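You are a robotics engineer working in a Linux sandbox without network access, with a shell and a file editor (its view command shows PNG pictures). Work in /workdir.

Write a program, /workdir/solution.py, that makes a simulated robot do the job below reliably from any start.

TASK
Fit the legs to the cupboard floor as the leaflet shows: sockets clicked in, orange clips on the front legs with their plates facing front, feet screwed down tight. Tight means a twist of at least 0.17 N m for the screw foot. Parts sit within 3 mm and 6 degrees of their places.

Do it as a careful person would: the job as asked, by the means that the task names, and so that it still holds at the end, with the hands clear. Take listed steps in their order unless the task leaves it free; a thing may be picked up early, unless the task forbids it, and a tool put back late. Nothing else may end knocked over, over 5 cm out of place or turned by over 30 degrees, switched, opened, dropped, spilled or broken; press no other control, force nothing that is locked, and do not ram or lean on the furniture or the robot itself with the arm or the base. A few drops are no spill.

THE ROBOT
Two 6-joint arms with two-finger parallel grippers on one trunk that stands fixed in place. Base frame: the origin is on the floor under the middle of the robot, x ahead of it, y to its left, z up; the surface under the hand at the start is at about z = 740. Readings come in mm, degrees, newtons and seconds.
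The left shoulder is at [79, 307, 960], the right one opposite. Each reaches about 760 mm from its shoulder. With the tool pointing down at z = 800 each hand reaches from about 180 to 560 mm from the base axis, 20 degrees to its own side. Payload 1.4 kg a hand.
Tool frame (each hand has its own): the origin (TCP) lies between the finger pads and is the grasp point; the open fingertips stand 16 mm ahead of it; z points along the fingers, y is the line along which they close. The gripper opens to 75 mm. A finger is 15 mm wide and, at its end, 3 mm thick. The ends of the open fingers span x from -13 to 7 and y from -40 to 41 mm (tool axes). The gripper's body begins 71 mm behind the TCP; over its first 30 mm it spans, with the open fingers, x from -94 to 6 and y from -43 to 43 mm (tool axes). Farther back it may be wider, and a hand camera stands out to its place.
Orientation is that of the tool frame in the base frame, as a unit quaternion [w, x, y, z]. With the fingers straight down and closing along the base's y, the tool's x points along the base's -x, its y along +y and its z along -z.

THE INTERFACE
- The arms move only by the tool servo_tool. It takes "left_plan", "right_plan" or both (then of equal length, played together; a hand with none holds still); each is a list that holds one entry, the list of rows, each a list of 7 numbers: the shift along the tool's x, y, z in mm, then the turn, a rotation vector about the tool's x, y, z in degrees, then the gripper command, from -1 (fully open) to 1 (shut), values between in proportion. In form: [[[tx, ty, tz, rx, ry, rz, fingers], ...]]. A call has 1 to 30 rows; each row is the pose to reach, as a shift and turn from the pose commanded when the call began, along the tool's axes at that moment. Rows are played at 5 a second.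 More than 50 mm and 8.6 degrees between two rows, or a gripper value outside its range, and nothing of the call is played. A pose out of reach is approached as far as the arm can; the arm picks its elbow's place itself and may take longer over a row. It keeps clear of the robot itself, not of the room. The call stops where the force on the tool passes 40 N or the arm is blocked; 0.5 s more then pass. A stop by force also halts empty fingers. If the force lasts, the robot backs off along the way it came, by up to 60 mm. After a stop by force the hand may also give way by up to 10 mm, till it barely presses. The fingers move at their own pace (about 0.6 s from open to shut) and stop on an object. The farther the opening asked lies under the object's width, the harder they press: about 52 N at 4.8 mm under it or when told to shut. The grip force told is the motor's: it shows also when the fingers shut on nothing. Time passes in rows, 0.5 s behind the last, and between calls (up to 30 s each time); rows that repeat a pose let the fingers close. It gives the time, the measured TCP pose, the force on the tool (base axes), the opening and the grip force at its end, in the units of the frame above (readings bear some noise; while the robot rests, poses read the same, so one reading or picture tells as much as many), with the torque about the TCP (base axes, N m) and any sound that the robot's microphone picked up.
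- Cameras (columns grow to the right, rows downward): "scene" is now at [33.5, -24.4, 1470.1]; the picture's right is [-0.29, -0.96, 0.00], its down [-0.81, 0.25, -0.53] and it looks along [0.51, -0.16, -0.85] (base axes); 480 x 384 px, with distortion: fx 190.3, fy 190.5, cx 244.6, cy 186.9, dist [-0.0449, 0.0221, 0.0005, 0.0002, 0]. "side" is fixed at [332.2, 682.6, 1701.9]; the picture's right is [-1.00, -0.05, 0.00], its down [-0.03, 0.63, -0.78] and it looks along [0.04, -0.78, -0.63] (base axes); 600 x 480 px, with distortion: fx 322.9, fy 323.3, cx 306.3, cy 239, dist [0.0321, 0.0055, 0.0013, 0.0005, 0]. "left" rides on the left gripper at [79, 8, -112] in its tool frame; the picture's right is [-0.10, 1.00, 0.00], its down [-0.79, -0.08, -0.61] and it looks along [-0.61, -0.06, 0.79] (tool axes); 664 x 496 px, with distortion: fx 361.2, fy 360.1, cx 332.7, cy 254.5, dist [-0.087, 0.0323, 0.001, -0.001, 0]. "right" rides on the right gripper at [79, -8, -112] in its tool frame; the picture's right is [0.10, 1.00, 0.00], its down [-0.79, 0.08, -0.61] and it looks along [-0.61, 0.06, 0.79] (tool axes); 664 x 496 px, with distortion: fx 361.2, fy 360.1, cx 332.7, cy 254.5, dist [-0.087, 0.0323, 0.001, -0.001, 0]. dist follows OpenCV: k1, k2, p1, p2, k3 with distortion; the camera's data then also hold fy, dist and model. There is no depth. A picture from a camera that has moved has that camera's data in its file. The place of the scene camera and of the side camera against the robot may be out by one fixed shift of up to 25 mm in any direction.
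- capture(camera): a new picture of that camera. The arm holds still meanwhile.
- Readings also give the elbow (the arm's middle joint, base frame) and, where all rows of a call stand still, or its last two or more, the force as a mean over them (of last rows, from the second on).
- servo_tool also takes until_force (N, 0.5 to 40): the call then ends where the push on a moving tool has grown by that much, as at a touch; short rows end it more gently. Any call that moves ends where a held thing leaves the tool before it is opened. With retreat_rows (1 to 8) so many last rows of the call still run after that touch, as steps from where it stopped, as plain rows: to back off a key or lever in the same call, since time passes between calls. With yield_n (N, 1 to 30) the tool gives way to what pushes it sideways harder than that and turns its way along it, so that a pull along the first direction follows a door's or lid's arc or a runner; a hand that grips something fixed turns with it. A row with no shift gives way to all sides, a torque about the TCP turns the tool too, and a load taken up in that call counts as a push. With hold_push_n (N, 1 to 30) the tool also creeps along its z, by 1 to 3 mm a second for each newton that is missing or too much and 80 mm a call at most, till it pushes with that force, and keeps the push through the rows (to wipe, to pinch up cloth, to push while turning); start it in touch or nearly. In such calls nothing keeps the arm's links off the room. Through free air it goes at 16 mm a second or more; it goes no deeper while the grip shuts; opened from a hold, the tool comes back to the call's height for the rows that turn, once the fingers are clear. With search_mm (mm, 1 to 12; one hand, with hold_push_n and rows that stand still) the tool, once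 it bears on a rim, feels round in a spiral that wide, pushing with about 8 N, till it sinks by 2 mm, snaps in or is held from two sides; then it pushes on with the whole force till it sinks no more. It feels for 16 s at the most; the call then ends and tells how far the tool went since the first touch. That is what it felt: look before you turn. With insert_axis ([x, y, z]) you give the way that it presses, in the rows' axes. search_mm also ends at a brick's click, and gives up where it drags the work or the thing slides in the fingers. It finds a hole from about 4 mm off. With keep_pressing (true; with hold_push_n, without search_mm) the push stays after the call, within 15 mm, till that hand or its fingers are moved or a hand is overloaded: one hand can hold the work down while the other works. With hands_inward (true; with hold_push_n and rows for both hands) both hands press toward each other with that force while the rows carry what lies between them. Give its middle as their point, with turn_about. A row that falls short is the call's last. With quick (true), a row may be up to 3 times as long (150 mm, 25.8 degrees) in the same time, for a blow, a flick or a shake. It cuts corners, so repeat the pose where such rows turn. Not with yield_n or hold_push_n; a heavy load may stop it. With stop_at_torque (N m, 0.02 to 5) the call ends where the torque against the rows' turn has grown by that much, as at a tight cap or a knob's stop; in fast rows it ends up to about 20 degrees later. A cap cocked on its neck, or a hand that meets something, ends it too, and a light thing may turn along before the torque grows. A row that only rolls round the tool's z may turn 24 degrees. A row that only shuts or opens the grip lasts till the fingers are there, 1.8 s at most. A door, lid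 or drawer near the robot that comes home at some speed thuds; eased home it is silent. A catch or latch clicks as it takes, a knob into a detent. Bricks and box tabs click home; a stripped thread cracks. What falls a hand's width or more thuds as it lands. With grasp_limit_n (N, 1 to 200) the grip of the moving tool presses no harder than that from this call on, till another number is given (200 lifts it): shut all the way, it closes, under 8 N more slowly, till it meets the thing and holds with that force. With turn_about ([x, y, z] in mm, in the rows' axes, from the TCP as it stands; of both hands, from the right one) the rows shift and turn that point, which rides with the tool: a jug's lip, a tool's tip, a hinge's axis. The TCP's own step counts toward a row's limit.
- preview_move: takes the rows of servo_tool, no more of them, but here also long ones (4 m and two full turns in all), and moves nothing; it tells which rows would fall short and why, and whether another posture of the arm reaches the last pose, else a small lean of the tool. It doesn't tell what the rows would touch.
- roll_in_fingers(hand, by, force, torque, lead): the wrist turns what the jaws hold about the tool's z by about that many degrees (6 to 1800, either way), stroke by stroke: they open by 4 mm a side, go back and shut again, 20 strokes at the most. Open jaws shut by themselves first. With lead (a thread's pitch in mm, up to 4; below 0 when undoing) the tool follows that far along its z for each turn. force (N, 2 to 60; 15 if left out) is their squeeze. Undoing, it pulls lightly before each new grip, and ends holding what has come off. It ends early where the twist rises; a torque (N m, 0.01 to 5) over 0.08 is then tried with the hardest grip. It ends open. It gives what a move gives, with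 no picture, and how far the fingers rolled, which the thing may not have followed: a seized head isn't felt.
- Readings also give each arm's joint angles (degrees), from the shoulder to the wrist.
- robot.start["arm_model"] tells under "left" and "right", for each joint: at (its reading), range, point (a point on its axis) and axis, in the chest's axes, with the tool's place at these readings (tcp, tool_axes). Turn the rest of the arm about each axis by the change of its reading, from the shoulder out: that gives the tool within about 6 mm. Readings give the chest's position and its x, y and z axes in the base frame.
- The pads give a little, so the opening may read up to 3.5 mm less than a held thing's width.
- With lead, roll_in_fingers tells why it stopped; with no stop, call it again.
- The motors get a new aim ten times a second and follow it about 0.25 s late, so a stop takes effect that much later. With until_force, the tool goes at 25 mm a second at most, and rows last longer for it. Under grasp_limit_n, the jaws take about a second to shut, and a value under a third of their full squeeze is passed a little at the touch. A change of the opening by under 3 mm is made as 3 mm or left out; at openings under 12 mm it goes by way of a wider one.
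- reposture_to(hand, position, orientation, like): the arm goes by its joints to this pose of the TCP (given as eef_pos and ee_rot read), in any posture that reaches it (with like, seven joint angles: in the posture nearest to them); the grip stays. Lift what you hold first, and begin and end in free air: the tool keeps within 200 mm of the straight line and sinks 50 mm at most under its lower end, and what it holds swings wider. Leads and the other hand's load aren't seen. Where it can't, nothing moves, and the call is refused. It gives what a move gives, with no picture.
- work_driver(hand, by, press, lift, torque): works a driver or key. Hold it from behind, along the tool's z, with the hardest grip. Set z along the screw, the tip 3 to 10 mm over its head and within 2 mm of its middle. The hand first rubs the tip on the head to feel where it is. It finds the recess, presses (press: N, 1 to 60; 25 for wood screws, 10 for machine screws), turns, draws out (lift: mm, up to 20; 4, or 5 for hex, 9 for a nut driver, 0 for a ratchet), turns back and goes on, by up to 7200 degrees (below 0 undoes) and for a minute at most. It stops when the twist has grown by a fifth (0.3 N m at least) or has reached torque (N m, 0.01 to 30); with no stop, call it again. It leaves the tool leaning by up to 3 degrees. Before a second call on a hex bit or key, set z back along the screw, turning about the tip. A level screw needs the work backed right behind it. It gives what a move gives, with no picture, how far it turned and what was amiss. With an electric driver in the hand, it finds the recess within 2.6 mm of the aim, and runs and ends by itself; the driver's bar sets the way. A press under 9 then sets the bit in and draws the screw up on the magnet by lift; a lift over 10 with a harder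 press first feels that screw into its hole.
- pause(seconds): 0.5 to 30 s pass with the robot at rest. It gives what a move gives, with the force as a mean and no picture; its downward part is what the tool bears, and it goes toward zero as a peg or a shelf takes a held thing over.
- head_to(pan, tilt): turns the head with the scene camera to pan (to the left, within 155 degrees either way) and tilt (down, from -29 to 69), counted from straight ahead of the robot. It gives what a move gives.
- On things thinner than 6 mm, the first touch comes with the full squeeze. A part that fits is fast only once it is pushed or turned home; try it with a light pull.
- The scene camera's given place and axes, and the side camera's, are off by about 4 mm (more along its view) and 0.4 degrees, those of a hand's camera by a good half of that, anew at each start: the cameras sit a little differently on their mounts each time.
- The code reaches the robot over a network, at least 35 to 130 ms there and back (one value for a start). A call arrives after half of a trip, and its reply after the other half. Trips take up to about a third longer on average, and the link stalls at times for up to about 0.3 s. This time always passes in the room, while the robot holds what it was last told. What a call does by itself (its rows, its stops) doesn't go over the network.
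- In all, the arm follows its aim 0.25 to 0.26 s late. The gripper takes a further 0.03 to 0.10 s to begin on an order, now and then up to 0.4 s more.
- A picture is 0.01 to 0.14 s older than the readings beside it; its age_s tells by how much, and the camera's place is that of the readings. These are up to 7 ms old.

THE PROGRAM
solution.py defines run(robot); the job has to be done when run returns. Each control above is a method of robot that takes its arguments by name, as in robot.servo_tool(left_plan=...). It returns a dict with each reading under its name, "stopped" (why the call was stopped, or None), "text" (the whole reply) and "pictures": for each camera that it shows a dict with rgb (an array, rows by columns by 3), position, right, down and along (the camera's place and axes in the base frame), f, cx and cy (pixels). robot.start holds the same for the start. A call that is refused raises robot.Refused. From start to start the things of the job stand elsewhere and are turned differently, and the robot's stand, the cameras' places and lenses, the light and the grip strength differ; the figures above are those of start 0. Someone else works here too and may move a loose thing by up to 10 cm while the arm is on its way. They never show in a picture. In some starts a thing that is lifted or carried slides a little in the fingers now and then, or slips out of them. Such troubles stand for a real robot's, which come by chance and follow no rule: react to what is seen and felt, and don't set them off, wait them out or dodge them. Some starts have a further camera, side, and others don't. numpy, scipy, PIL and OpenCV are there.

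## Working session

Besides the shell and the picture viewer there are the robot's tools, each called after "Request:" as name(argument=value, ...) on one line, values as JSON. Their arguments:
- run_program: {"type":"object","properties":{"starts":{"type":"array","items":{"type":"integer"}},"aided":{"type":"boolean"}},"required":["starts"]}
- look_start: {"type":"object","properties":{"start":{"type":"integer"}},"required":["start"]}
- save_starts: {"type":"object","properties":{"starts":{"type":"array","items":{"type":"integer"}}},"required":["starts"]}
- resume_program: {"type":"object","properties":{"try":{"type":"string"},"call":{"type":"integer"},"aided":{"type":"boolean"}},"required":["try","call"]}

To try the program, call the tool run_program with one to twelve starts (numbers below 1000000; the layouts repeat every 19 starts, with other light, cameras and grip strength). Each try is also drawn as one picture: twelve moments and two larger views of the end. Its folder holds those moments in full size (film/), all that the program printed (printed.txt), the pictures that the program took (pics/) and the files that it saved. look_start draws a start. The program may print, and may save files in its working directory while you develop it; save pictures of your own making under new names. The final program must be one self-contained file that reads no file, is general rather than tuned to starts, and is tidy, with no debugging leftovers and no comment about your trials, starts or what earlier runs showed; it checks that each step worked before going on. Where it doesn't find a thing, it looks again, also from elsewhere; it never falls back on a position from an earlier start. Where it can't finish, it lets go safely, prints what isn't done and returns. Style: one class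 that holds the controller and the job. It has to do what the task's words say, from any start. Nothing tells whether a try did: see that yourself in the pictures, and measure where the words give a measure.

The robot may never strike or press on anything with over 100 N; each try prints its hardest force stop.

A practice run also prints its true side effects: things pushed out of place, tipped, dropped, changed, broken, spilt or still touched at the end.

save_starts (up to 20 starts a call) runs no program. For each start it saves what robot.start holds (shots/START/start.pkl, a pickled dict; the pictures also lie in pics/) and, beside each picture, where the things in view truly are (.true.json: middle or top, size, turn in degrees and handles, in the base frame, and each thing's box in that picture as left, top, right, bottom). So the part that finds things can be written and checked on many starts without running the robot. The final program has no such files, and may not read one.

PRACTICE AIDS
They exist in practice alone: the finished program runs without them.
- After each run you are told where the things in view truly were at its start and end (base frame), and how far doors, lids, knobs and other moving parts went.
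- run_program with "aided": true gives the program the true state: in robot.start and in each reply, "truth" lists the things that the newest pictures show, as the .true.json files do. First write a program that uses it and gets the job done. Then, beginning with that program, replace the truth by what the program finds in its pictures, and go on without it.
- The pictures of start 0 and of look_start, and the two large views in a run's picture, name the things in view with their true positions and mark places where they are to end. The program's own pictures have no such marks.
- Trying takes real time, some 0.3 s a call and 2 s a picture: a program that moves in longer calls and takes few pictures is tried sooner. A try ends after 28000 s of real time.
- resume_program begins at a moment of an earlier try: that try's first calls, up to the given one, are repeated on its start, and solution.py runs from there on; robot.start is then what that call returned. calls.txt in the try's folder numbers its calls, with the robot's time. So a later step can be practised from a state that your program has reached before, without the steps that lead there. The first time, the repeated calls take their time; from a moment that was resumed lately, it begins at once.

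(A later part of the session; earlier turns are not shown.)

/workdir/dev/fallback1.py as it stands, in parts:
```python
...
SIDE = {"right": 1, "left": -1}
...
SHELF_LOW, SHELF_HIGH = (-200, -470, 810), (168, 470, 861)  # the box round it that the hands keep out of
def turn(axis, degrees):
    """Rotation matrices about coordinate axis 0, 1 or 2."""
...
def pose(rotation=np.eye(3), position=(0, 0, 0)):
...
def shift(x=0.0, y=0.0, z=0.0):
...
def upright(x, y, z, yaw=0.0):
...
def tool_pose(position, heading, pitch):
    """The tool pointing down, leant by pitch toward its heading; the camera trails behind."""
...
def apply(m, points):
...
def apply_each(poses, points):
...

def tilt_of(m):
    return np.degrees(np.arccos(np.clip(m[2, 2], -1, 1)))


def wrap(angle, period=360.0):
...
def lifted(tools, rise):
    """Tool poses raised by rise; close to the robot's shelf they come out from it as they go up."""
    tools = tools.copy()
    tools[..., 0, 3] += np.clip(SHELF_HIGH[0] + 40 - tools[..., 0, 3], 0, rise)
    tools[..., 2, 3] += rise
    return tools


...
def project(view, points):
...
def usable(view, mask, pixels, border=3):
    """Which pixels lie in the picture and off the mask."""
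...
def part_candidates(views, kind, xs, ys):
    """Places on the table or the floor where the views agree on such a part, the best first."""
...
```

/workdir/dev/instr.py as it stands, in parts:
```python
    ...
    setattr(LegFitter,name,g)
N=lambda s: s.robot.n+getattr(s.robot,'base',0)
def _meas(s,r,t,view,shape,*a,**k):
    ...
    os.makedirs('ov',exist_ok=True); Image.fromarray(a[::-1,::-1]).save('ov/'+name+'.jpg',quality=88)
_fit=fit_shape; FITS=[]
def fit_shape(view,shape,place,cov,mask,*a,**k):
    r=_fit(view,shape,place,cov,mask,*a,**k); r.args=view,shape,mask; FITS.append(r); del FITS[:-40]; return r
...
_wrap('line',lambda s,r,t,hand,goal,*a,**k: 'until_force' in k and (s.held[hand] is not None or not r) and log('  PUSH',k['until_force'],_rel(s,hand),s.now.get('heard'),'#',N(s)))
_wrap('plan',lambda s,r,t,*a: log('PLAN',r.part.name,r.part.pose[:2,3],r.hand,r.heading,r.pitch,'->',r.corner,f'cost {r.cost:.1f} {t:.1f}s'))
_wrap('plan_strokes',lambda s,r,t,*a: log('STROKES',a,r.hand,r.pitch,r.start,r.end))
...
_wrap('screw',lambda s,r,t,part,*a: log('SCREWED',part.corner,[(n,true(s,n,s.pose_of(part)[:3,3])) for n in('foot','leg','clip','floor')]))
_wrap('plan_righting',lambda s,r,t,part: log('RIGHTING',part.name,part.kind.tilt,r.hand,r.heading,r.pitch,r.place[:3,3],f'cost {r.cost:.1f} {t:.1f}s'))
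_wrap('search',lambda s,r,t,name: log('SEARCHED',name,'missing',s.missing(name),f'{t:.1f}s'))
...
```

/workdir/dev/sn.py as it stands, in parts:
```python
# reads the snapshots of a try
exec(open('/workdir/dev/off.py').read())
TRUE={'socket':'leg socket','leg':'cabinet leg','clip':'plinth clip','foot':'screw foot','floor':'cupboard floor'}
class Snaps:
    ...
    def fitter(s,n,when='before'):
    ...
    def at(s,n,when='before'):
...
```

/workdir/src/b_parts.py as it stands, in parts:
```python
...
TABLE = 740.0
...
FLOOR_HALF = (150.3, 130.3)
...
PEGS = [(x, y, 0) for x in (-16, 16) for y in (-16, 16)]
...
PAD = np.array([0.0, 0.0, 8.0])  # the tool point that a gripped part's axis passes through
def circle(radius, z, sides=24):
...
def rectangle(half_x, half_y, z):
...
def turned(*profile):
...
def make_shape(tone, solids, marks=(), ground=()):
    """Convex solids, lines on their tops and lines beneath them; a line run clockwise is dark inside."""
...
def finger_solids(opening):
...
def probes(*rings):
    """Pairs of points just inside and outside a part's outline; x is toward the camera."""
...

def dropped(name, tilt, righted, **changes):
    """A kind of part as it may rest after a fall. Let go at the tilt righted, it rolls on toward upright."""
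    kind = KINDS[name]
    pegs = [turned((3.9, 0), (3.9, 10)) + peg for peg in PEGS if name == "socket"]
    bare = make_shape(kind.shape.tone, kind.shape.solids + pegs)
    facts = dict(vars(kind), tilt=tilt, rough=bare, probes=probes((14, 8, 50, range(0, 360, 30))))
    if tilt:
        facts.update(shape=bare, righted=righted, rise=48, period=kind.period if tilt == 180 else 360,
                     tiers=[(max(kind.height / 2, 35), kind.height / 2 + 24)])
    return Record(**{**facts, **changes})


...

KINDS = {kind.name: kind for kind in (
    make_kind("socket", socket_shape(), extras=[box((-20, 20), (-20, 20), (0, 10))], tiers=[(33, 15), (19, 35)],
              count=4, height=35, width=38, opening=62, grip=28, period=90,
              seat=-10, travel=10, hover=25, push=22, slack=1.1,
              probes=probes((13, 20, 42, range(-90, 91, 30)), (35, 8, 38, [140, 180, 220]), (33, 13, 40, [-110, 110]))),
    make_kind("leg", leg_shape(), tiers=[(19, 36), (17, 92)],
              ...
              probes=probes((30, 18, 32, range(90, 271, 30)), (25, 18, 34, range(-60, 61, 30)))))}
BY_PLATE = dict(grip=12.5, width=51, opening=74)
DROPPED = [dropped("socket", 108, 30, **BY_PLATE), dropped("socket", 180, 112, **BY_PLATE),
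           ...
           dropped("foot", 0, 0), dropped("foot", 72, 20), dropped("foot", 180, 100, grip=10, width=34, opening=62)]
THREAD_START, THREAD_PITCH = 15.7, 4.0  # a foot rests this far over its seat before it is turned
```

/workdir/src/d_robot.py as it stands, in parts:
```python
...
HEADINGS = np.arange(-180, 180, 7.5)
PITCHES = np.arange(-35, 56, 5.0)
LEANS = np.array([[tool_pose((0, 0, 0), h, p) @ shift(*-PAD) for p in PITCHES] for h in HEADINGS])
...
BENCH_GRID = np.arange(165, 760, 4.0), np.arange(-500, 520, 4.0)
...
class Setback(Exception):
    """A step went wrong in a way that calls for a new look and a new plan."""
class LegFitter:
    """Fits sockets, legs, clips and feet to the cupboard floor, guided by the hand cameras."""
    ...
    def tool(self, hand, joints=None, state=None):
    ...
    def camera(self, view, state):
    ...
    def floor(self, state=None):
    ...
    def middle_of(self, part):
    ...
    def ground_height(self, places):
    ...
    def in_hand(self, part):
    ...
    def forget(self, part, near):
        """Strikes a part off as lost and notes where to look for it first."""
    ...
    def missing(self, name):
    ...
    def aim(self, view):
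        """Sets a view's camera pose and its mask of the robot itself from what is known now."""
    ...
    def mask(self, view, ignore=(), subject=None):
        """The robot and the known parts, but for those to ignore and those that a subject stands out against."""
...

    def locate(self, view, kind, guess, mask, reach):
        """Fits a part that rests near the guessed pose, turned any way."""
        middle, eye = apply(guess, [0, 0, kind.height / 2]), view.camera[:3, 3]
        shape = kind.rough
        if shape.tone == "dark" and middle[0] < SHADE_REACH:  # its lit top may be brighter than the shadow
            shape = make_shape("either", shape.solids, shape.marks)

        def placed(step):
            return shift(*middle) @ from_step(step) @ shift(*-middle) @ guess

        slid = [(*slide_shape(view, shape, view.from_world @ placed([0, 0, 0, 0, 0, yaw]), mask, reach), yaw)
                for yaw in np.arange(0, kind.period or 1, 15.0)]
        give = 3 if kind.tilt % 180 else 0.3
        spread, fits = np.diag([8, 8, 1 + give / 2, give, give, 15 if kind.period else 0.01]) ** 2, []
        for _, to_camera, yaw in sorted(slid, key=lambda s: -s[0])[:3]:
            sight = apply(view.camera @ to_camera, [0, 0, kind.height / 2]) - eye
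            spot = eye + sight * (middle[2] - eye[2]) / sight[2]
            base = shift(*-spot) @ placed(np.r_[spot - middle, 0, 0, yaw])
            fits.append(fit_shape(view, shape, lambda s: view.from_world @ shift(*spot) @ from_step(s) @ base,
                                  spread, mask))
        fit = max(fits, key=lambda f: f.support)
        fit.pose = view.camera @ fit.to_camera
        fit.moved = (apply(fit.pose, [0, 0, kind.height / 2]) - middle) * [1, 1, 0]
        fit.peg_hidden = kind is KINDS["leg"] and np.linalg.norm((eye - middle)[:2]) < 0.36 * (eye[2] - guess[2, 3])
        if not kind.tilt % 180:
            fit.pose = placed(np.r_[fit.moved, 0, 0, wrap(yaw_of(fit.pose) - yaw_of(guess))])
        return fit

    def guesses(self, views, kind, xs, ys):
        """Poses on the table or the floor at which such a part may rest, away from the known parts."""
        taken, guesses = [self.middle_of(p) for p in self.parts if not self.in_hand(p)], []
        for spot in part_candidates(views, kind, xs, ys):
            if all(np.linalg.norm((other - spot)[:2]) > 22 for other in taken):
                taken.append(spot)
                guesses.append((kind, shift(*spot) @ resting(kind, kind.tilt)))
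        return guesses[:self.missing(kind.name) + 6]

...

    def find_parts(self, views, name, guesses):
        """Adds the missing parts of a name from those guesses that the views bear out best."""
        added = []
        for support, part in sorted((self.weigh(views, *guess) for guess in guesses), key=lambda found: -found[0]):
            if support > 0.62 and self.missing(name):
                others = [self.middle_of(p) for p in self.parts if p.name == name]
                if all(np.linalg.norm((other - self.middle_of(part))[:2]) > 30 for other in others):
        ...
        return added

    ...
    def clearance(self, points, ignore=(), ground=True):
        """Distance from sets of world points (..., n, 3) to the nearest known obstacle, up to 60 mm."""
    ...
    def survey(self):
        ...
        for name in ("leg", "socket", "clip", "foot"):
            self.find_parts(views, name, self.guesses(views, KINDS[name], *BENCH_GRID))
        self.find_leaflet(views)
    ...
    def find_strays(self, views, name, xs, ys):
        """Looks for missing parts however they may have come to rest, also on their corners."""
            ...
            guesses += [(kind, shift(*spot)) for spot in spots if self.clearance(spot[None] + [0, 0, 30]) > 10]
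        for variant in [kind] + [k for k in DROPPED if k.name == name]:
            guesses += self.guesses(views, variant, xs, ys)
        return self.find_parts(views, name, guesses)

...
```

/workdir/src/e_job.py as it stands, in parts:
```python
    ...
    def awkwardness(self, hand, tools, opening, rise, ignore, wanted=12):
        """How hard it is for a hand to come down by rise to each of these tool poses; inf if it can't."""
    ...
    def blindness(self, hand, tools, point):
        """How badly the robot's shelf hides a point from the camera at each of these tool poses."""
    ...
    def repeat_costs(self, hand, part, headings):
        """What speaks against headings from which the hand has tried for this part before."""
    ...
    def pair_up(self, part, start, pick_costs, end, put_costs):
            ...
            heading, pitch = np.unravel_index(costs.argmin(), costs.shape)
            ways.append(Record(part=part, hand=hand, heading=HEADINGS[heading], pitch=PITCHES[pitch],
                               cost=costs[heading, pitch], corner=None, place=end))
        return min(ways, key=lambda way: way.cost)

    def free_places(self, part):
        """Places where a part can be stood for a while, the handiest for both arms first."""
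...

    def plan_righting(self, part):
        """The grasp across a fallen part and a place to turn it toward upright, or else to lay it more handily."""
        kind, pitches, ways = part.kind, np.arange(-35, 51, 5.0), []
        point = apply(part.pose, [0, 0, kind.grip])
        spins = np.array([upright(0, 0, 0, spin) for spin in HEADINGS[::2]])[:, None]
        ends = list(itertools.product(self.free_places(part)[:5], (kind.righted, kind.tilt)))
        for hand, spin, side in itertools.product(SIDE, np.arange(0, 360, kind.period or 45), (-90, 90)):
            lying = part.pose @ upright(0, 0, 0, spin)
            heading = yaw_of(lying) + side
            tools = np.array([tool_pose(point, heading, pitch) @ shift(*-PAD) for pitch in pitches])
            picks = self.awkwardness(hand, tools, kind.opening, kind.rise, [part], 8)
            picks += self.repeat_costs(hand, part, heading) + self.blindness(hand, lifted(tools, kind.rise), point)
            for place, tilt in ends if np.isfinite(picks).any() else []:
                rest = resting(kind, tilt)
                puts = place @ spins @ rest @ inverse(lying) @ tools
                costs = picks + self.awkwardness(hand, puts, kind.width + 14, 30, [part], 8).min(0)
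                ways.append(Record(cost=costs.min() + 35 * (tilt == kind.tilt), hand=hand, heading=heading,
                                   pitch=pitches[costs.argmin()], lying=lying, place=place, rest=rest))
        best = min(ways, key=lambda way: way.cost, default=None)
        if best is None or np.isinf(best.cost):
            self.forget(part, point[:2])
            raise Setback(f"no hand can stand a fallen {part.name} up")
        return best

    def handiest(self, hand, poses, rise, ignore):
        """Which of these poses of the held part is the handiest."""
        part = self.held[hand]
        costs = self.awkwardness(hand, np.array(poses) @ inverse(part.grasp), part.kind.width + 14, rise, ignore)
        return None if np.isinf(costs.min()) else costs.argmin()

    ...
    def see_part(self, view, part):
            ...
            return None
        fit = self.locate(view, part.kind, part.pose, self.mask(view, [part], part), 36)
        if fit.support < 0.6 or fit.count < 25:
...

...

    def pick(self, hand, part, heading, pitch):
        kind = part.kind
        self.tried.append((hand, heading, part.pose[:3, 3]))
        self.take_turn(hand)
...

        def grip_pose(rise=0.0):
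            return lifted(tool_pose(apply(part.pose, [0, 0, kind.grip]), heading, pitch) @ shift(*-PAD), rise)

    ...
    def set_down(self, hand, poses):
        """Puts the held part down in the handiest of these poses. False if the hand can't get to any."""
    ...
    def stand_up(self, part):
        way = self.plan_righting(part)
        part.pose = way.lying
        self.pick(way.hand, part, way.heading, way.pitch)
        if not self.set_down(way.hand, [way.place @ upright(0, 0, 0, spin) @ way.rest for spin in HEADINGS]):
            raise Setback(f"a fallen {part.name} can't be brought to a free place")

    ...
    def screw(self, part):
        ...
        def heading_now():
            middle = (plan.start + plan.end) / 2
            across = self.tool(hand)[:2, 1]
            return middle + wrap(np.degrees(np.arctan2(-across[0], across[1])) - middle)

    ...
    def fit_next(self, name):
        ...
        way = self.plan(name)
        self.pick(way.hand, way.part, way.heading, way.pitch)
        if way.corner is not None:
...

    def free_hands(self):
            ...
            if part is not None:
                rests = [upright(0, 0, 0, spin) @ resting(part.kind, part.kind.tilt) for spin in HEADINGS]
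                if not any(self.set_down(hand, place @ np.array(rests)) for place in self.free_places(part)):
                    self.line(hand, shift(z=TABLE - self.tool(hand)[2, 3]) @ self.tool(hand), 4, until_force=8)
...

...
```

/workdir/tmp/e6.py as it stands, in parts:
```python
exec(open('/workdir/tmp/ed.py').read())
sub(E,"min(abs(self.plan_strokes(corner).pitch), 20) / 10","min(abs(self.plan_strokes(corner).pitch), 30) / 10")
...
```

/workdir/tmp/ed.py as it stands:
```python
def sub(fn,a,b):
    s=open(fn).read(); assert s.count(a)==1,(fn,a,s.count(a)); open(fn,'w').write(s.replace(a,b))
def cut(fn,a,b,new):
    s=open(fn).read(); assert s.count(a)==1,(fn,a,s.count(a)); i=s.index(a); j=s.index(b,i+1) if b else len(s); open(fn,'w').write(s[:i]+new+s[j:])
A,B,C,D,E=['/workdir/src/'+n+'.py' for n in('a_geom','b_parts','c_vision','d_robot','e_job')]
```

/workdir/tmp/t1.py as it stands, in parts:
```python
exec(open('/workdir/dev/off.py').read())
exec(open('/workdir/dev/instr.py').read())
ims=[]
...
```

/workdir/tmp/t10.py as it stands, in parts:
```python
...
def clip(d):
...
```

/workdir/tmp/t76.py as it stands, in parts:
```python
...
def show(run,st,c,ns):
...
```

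View /workdir/tmp/a.png

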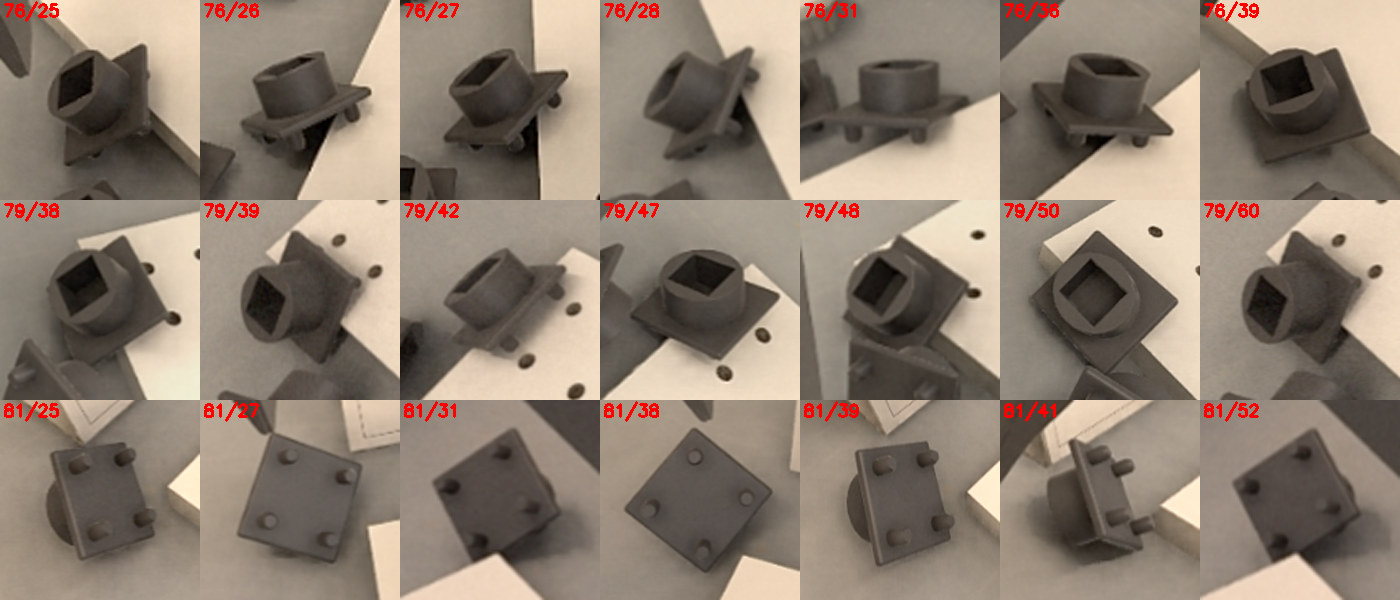

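```bash
cd /workdir && cp -r src tmp/src_v1 && cat > tmp/e7.py <<'EOF'
exec(open('/workdir/tmp/ed.py').read())
# geometry
sub(A,'''    """Tool poses raised by rise; close to the robot's shelf they come out from it as they go up."""
    tools = tools.copy()
    tools[..., 0, 3] += np.clip(SHELF_HIGH[0] + 40 - tools[..., 0, 3], 0, rise)
    tools[..., 2, 3] += rise
''','''    """Tool poses raised by rise along the fingers' faces; close to the robot's shelf they also come out from it."""
    tools, across = tools.copy(), tools[..., :3, 1]
    tools[..., 0, 3] += np.clip(SHELF_HIGH[0] + 40 - tools[..., 0, 3], 0, rise)
    tools[..., :3, 3] += rise * ([0, 0, 1] - across[..., 2:] * across)
''')
sub(A,'''def tilt_of(m):
    return np.degrees(np.arccos(np.clip(m[2, 2], -1, 1)))
''','''def heading_of(tools):
    return np.degrees(np.arctan2(-tools[..., 0, 1], tools[..., 1, 1]))


def lean_of(tools):
    return np.degrees(np.arccos(np.clip(-tools[..., 2, 2], -1, 1)))
''')
# kinds
cut(B,"def dropped(name","KINDS = {",'''def dropped(name, tilt, righted, spin=0, flats=15, **changes):
    """A kind of part as it may rest after a fall: spun about its own axis, then tilted.

    Let go at the tilt righted, it rolls on toward upright. The fingers can take it every flats degrees round it.
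    """
    kind = KINDS[name]
    pegs = [turned((3.9, 0), (3.9, 10)) + peg for peg in PEGS if name == "socket"]
    bare = make_shape(kind.shape.tone, kind.shape.solids + pegs, kind.shape.marks * (0 < tilt < 45))
    facts = dict(vars(kind), tilt=tilt, spin=spin, rough=bare, probes=FALLEN_PROBES)
    if tilt:
        facts.update(shape=bare, righted=righted, flats=flats, rise=48, period=kind.period if tilt == 180 else 360,
                     tiers=[(max(kind.height / 2, 35), kind.height / 2 + 24)])
    return Record(**{**facts, **changes})


def resting(kind, tilt, spin=0):
    """Pose of a part that is spun and tilted by so much and touches the ground under its middle."""
    tilted = pose(turn(0, tilt) @ turn(2, spin)) @ shift(z=-kind.height / 2)
    return shift(z=-apply(tilted, np.concatenate(kind.solids))[:, 2].min()) @ tilted


''')
sub(B,"tilt=0,\n","tilt=0, spin=0,\n")
cut(B,"BY_PLATE =","THREAD_START,",'''FALLEN_PROBES = probes((14, 8, 50, range(0, 360, 30)))
BY_PLATE = dict(grip=12.5, width=51, opening=74, flats=90)
PROPPED = 33  # the tilt of a part that leans on the floor's edge
DROPPED = [dropped("socket", 108, 30, **BY_PLATE), dropped("socket", 180, 112, **BY_PLATE),
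           dropped("socket", 63, 15, **BY_PLATE), dropped("socket", 131, 100, 45, **BY_PLATE),
           *(dropped("socket", PROPPED, 0, spin) for spin in (0, 30, 60)),
           dropped("leg", 95.5, 0, grip=50), dropped("clip", 90, 30, grip=8, flats=180),
           dropped("foot", 0, 0), dropped("foot", 72, 20), dropped("foot", 180, 100, grip=10, width=34, opening=62)]
''')
# locating
sub(D,'''    def locate(self, view, kind, guess, mask, reach):
        """Fits a part that rests near the guessed pose, turned any way."""''','''    def locate(self, view, kind, guess, mask, reach, any_way):
        """Fits a part that rests near the guessed pose, turned any way or about as guessed."""''')
sub(D,"for yaw in np.arange(0, kind.period or 1, 15.0)]\n        give = 3 if","for yaw in np.arange(0, kind.period * any_way or 1, 15.0)]\n        give = 5 if")
sub(D,"np.diag([8, 8, 1 + give / 2, give, give,","np.diag([8, 8, 1 + give / 3, give, give,")
cut(D,"    def guesses(self, views, kind, xs, ys):","    def find_parts(",'''    def guesses(self, views, kinds, xs, ys):
        """Poses on the table or the floor at which parts of these like kinds may rest, away from the known parts."""
        taken, spots = [self.middle_of(p) for p in self.parts if not self.in_hand(p)], []
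        for spot in part_candidates(views, kinds[0], xs, ys):
            if all(np.linalg.norm((other - spot)[:2]) > 22 for other in taken + spots):
                spots.append(spot)
        guesses = []
        for (x, y, z), kind in itertools.product(spots[:self.missing(kinds[0].name) + 6], kinds):
            propped = kind.tilt == PROPPED
            if not propped or np.ptp(self.ground_height(circle(35, 0) + [x, y, 0])):
                guesses.append((kind, shift(x, y, TABLE if propped else z) @ resting(kind, kind.tilt, kind.spin)))
        return guesses

    def weigh(self, views, kind, guess):
        """How well the nearest views bear out a guess, and the part that they show."""
        corners = apply(guess, np.concatenate(kind.rough.solids))
        sights = [view for view in views
                  if usable(view, view.robot, project(view, apply(view.from_world, corners))).mean() > 0.85]
        sights.sort(key=lambda view: np.linalg.norm(view.camera[:3, 3] - guess[:3, 3]))
        sights = [(view, self.mask(view) if kind.tilt else view.robot) for view in sights[:3]]
        if kind.tilt and sights:  # a fallen part has to look the same way in all views
            fits = [self.locate(view, kind, guess, mask, 2 + kind.height // 2, True) for view, mask in sights]
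            guess = max(fits, key=lambda f: f.support * min(f.count, 50)).pose
        fits = [self.locate(view, kind, guess, mask, 8, not kind.tilt) for view, mask in sights]
        agreeing = [f for f in fits if f.count >= 20 and np.linalg.norm(f.moved) < 15]
        if not agreeing:
            return 0.0, None
        best = max(agreeing, key=lambda f: f.support - 0.15 * f.peg_hidden)
        supports = [best.support] + [f.support for f in agreeing] + [0.4] * (len(fits) - len(agreeing))
        part = Record(name=kind.name, kind=kind, pose=best.pose, corner=None, done=False)
        return np.mean(supports) - 0.05 * (kind is not KINDS[kind.name]), part

''')
sub(D,"self.guesses(views, KINDS[name], *BENCH_GRID)","self.guesses(views, [KINDS[name]], *BENCH_GRID)")
sub(D,'''        for variant in [kind] + [k for k in DROPPED if k.name == name]:
            guesses += self.guesses(views, variant, xs, ys)''','''        for kinds in [kind], [k for k in DROPPED if k.name == name]:
            guesses += self.guesses(views, kinds, xs, ys)''')
sub(E,"self.mask(view, [part], part), 36)","self.mask(view, [part], part), 36, not part.kind.tilt)")
# grasps
sub(E,'''            ways.append(Record(part=part, hand=hand, heading=HEADINGS[heading], pitch=PITCHES[pitch],
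                               cost=costs[heading, pitch], corner=None, place=end))''','''            ways.append(Record(part=part, hand=hand, lean=LEANS[heading, pitch, :3, :3], cost=costs[heading, pitch],
                               corner=None, place=end))''')
cut(E,"    def plan_righting(self, part):","    def handiest",'''    def plan_righting(self, part):
        """The grasp across a fallen part and a place to turn it toward upright, or else to lay it more handily."""
        kind, spins, ways = part.kind, np.arange(0, 360, part.kind.flats), []
        holds = np.array([tool_pose((0, 0, kind.grip), side, angle) @ shift(*-PAD)
                          for side in (-90, 90) for angle in range(-180, 180, 5)])
        tools, point = part.pose @ pose(turn(2, spins))[:, None] @ holds, apply(part.pose, [0, 0, kind.grip])
        tips = apply_each(tools, np.concatenate(finger_solids(kind.opening)))
        either = np.where(self.clearance(tips, [part]) > 1, (lean_of(tools) / 40) ** 2, np.inf)
        either += (tools[..., 2, 1] / 0.2) ** 2
        for hand in SIDE:
            picks = either + self.awkwardness(hand, tools, kind.opening, kind.rise, [part], 8)
            picks += self.repeat_costs(hand, part, heading_of(tools))
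            picks += self.blindness(hand, lifted(tools, kind.rise), point)
            some = np.flatnonzero(np.isfinite(picks).any(0))
            ends = itertools.product(self.free_places(part)[:5], (kind.righted, kind.tilt))
            for place, tilt in ends if len(some) else []:
                puts = place @ pose(turn(2, HEADINGS[::2]))[:, None] @ resting(kind, tilt) @ holds[some]
                puts = self.awkwardness(hand, puts, kind.width + 14, 30, [part], 8) + (lean_of(puts) / 40) ** 2
                costs = picks[:, some] + puts.min(0) + 35 * (tilt == kind.tilt)
                spin, hold = np.unravel_index(costs.argmin(), costs.shape)
                ways.append(Record(part=part, hand=hand, lean=tools[spin, some[hold], :3, :3], cost=costs[spin, hold],
                                   place=place, rest=resting(kind, tilt, -spins[spin])))
        best = min(ways, key=lambda way: way.cost, default=None)
        if best is None or np.isinf(best.cost):
            self.forget(part, point[:2])
            raise Setback(f"no hand can stand a fallen {part.name} up")
        return best

''')
sub(E,'''    def pick(self, hand, part, heading, pitch):
        kind = part.kind
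        self.tried.append((hand, heading, part.pose[:3, 3]))''','''    def pick(self, hand, part, lean):
        kind = part.kind
        self.tried.append((hand, heading_of(lean), part.pose[:3, 3]))''')
sub(E,"lifted(tool_pose(apply(part.pose, [0, 0, kind.grip]), heading, pitch) @ shift(*-PAD), rise)","lifted(pose(lean, apply(part.pose, [0, 0, kind.grip])) @ shift(*-PAD), rise)")
sub(E,'''        part.pose = way.lying
        self.pick(way.hand, part, way.heading, way.pitch)
        if not self.set_down(way.hand, [way.place @ upright(0, 0, 0, spin) @ way.rest for spin in HEADINGS]):''','''        self.pick(way.hand, part, way.lean)
        if not self.set_down(way.hand, way.place @ pose(turn(2, HEADINGS)) @ way.rest):''')
sub(E,"self.pick(way.hand, way.part, way.heading, way.pitch)","self.pick(way.hand, way.part, way.lean)")
sub(E,'''            across = self.tool(hand)[:2, 1]
            return middle + wrap(np.degrees(np.arctan2(-across[0], across[1])) - middle)''','''            return middle + wrap(heading_of(self.tool(hand)) - middle)''')
sub(E,'''                rests = [upright(0, 0, 0, spin) @ resting(part.kind, part.kind.tilt) for spin in HEADINGS]
                if not any(self.set_down(hand, place @ np.array(rests)) for place in self.free_places(part)):''','''                rests = pose(turn(2, HEADINGS)) @ resting(part.kind, part.kind.tilt, part.kind.spin)
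                if not any(self.set_down(hand, place @ rests) for place in self.free_places(part)):''')
# dev logging
I='/workdir/dev/instr.py'
sub(I,"r.hand,r.heading,r.pitch,'->'","r.hand,*_hp(r.lean),'->'")
sub(I,"r.hand,r.heading,r.pitch,r.place[:3,3],","r.hand,*_hp(r.lean),'sway',round(np.degrees(np.arcsin(r.lean[2,1]))),'to',round(tilt_of(r.rest)),r.place[:3,3],")
sub(I,"N=lambda s:","tilt_of=lambda m: np.degrees(np.arccos(np.clip(m[2,2],-1,1)))\n_hp=lambda R:(round(float(heading_of(R)),1),round(float(np.degrees(np.arcsin(R[2,0])))))\nN=lambda s:")
sub('/workdir/dev/off.py',"_fit=fit_shape\n","tilt_of=lambda m: np.degrees(np.arccos(np.clip(m[2,2],-1,1)))\n_hp=lambda R:(round(float(heading_of(R)),1),round(float(np.degrees(np.arcsin(R[2,0])))))\n_fit=fit_shape\n")
EOF
python3 tmp/e7.py; grep -n "tilt_of" src/*.py; cat > tmp/t77.py <<'EOF'
exec(open('/workdir/dev/sn.py').read())
_w=LegFitter.weigh; W=[]
def w(s,*a):
    r=_w(s,*a)
    if r[1] is not None: W.append((round(float(r[0]),2),s.middle_of(r[1]).round().astype(int).tolist(),r[1].kind.tilt,round(tilt_of(r[1].pose))))
    return r
LegFitter.weigh=w
def test(run,st,name,c,sets):
    S=Snaps(run,st)
    for ns in sets:
        V=[S.at(n,'after')[1] for n in ns]; f=S.fitter(ns[-1],'after'); f.tried=[]
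        f.parts=[p for p in f.parts if not(p.name==name and p.corner is None and p.kind.tilt and np.linalg.norm(f.middle_of(p)[:2]-c)<40)]
        for p in f.parts: p.kind=next(k for k in [*KINDS.values(),*DROPPED] if k.name==p.name and k.tilt==p.kind.tilt)
        f.bench=cv2.convexHull(np.array([*apply(f.floor(),rectangle(*FLOOR_HALF,0)),*(p.pose[:3,3] for p in f.parts)])[:,:2].astype(np.float32))
        for v in V: v.ground_height=f.ground_height; f.aim(v)
        t=time.time(); W.clear(); P=f.find_strays(V,name,*BENCH_GRID); W.sort(reverse=True)
        on=[x for x in W if np.linalg.norm(np.array(x[1][:2])-c)<25]; off=[x for x in W if x not in on]
        print(st,c,ns[0],ns[-1],on[:2],'| false',off[:1],round(time.time()-t),end=' ')
        if P and P[0].kind.tilt:
            t=time.time()
            try: r=f.plan_righting(P[0]); print(r.hand,_hp(r.lean),round(np.degrees(np.arcsin(r.lean[2,1]))),round(tilt_of(r.rest)),round(r.cost,1),round(time.time()-t),end='')
            except Setback: print('NOWAY',end='')
        print()
if sys.argv[1]=='a':
    test(26,76,'socket',(446,25),[range(25,28),range(28,36),range(36,44)])
    test(26,79,'socket',(436,38),[range(38,41),range(41,49),range(49,57)])
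    test(26,81,'socket',(494,166),[range(25,28),range(28,36),range(36,44)])
else:
    test(21,26,'socket',(408,225),[range(45,48),range(49,52),range(60,68)])
    test(23,34,'socket',(202,330),[range(40,44)])
    test(26,76,'socket',(570,74),[range(103,107)])
    test(23,26,'leg',(214,-255),[range(68,72)])
    test(21,25,'leg',(501,-215),[range(71,79),range(79,87)])
    test(21,31,'leg',(566,-306),[range(62,65)])
EOF
(python3 tmp/t77.py a > tmp/o1.txt 2>&1 & python3 tmp/t77.py b > tmp/o2.txt 2>&1; wait); cat tmp/o1.txt tmp/o2.txt
```

```text
76 (446, 25) 25 27 [(0.72, [447, 26, 767], 33, 34), (0.72, [447, 26, 767], 33, 34)] | false [(0.88, [395, 84, 758], 180, 180)] 7 left (43.5, -1) 0 0 2.9 1
76 (446, 25) 28 35 [(0.66, [446, 24, 767], 33, 35), (0.65, [446, 25, 766], 33, 35)] | false [(0.61, [693, -107, 767], 131, 130)] 8 left (43.0, 0) -1 0 2.9 1
76 (446, 25) 36 43 [(0.8, [447, 26, 765], 33, 34), (0.8, [447, 26, 765], 33, 34)] | false [(0.81, [399, 95, 768], 63, 44)] 7 left (43.7, -1) 0 0 3.0 1
79 (436, 38) 38 40 [(0.8, [438, 37, 765], 33, 34), (0.8, [438, 37, 765], 33, 34)] | false [(0.59, [381, 62, 765], 33, 28)] 5 left (-60.7, -24) -17 0 4.6 1
79 (436, 38) 41 48 [(0.87, [436, 38, 767], 33, 34), (0.87, [436, 38, 766], 33, 34)] | false [(0.54, [663, 114, 766], 63, 64)] 7 left (-60.7, -20) -16 0 4.5 1
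79 (436, 38) 49 56 [(0.88, [437, 39, 765], 33, 34), (0.88, [437, 39, 765], 33, 34)] | false [(0.96, [251, 112, 758], 0, 0)] 6 left (-60.4, -20) -16 0 4.2 1
81 (494, 166) 25 27 [(0.81, [495, 167, 767], 131, 132), (0.81, [494, 167, 768], 131, 132)] | false [(0.59, [378, -172, 784], 63, 66)] 6 left (61.7, 7) -27 100 7.3 1
81 (494, 166) 28 35 [(0.78, [495, 164, 766], 131, 131), (0.77, [495, 165, 767], 131, 131)] | false [(0.57, [392, 176, 762], 108, 107)] 4 left (61.8, 7) -27 100 7.4 1
81 (494, 166) 36 43 [(0.8, [493, 165, 770], 131, 132), (0.44, [492, 167, 764], 108, 117)] | false [(0.58, [786, 62, 764], 108, 111)] 6 left (60.9, 8) -28 100 8.0 1
26 (408, 225) 45 47 [(0.75, [415, 226, 760], 108, 110), (0.53, [410, 220, 758], 0, 0)] | false [(0.48, [272, 406, 762], 108, 106)] 7 NOWAY
26 (408, 225) 49 51 [(0.68, [414, 226, 759], 108, 109), (0.54, [398, 219, 758], 180, 180)] | false [(0.77, [259, -53, 776], 0, 0)] 5 NOWAY
26 (408, 225) 60 67 [(0.76, [411, 225, 763], 108, 110), (0.5, [409, 225, 765], 131, 138)] | false [(0.54, [172, 87, 769], 33, 27)] 6 NOWAY
34 (202, 330) 40 43 [(0.78, [204, 328, 763], 108, 110), (0.78, [204, 328, 763], 108, 110)] | false [(0.53, [398, 376, 765], 131, 129)] 6 NOWAY
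76 (570, 74) 103 106 [(0.9, [572, 75, 758], 180, 180), (0.9, [572, 75, 758], 180, 180)] | false [(0.71, [443, 29, 765], 33, 30)] 10 left (-60.2, -40) 0 112 3.8 0
26 (214, -255) 68 71 [(0.77, [214, -253, 753], 95.5, 94), (0.5, [217, -254, 786], 0, 0)] | false [(0.45, [181, -441, 786], 0, 0)] 5 NOWAY
25 (501, -215) 71 78 [(0.74, [505, -217, 749], 95.5, 96), (0.66, [503, -218, 754], 95.5, 95)] | false [(0.5, [500, 225, 786], 0, 0)] 7 NOWAY
25 (501, -215) 79 86 [(0.68, [502, -209, 756], 95.5, 101)] | false [(0.43, [199, -389, 786], 0, 0)] 7 right (33.4, -46) -6 0 16.6 0
31 (566, -306) 62 64 [(0.9, [571, -310, 754], 95.5, 96), (0.88, [570, -307, 753], 95.5, 96)] | false [(0.55, [376, 133, 786], 0, 0)] 3 NOWAY
```

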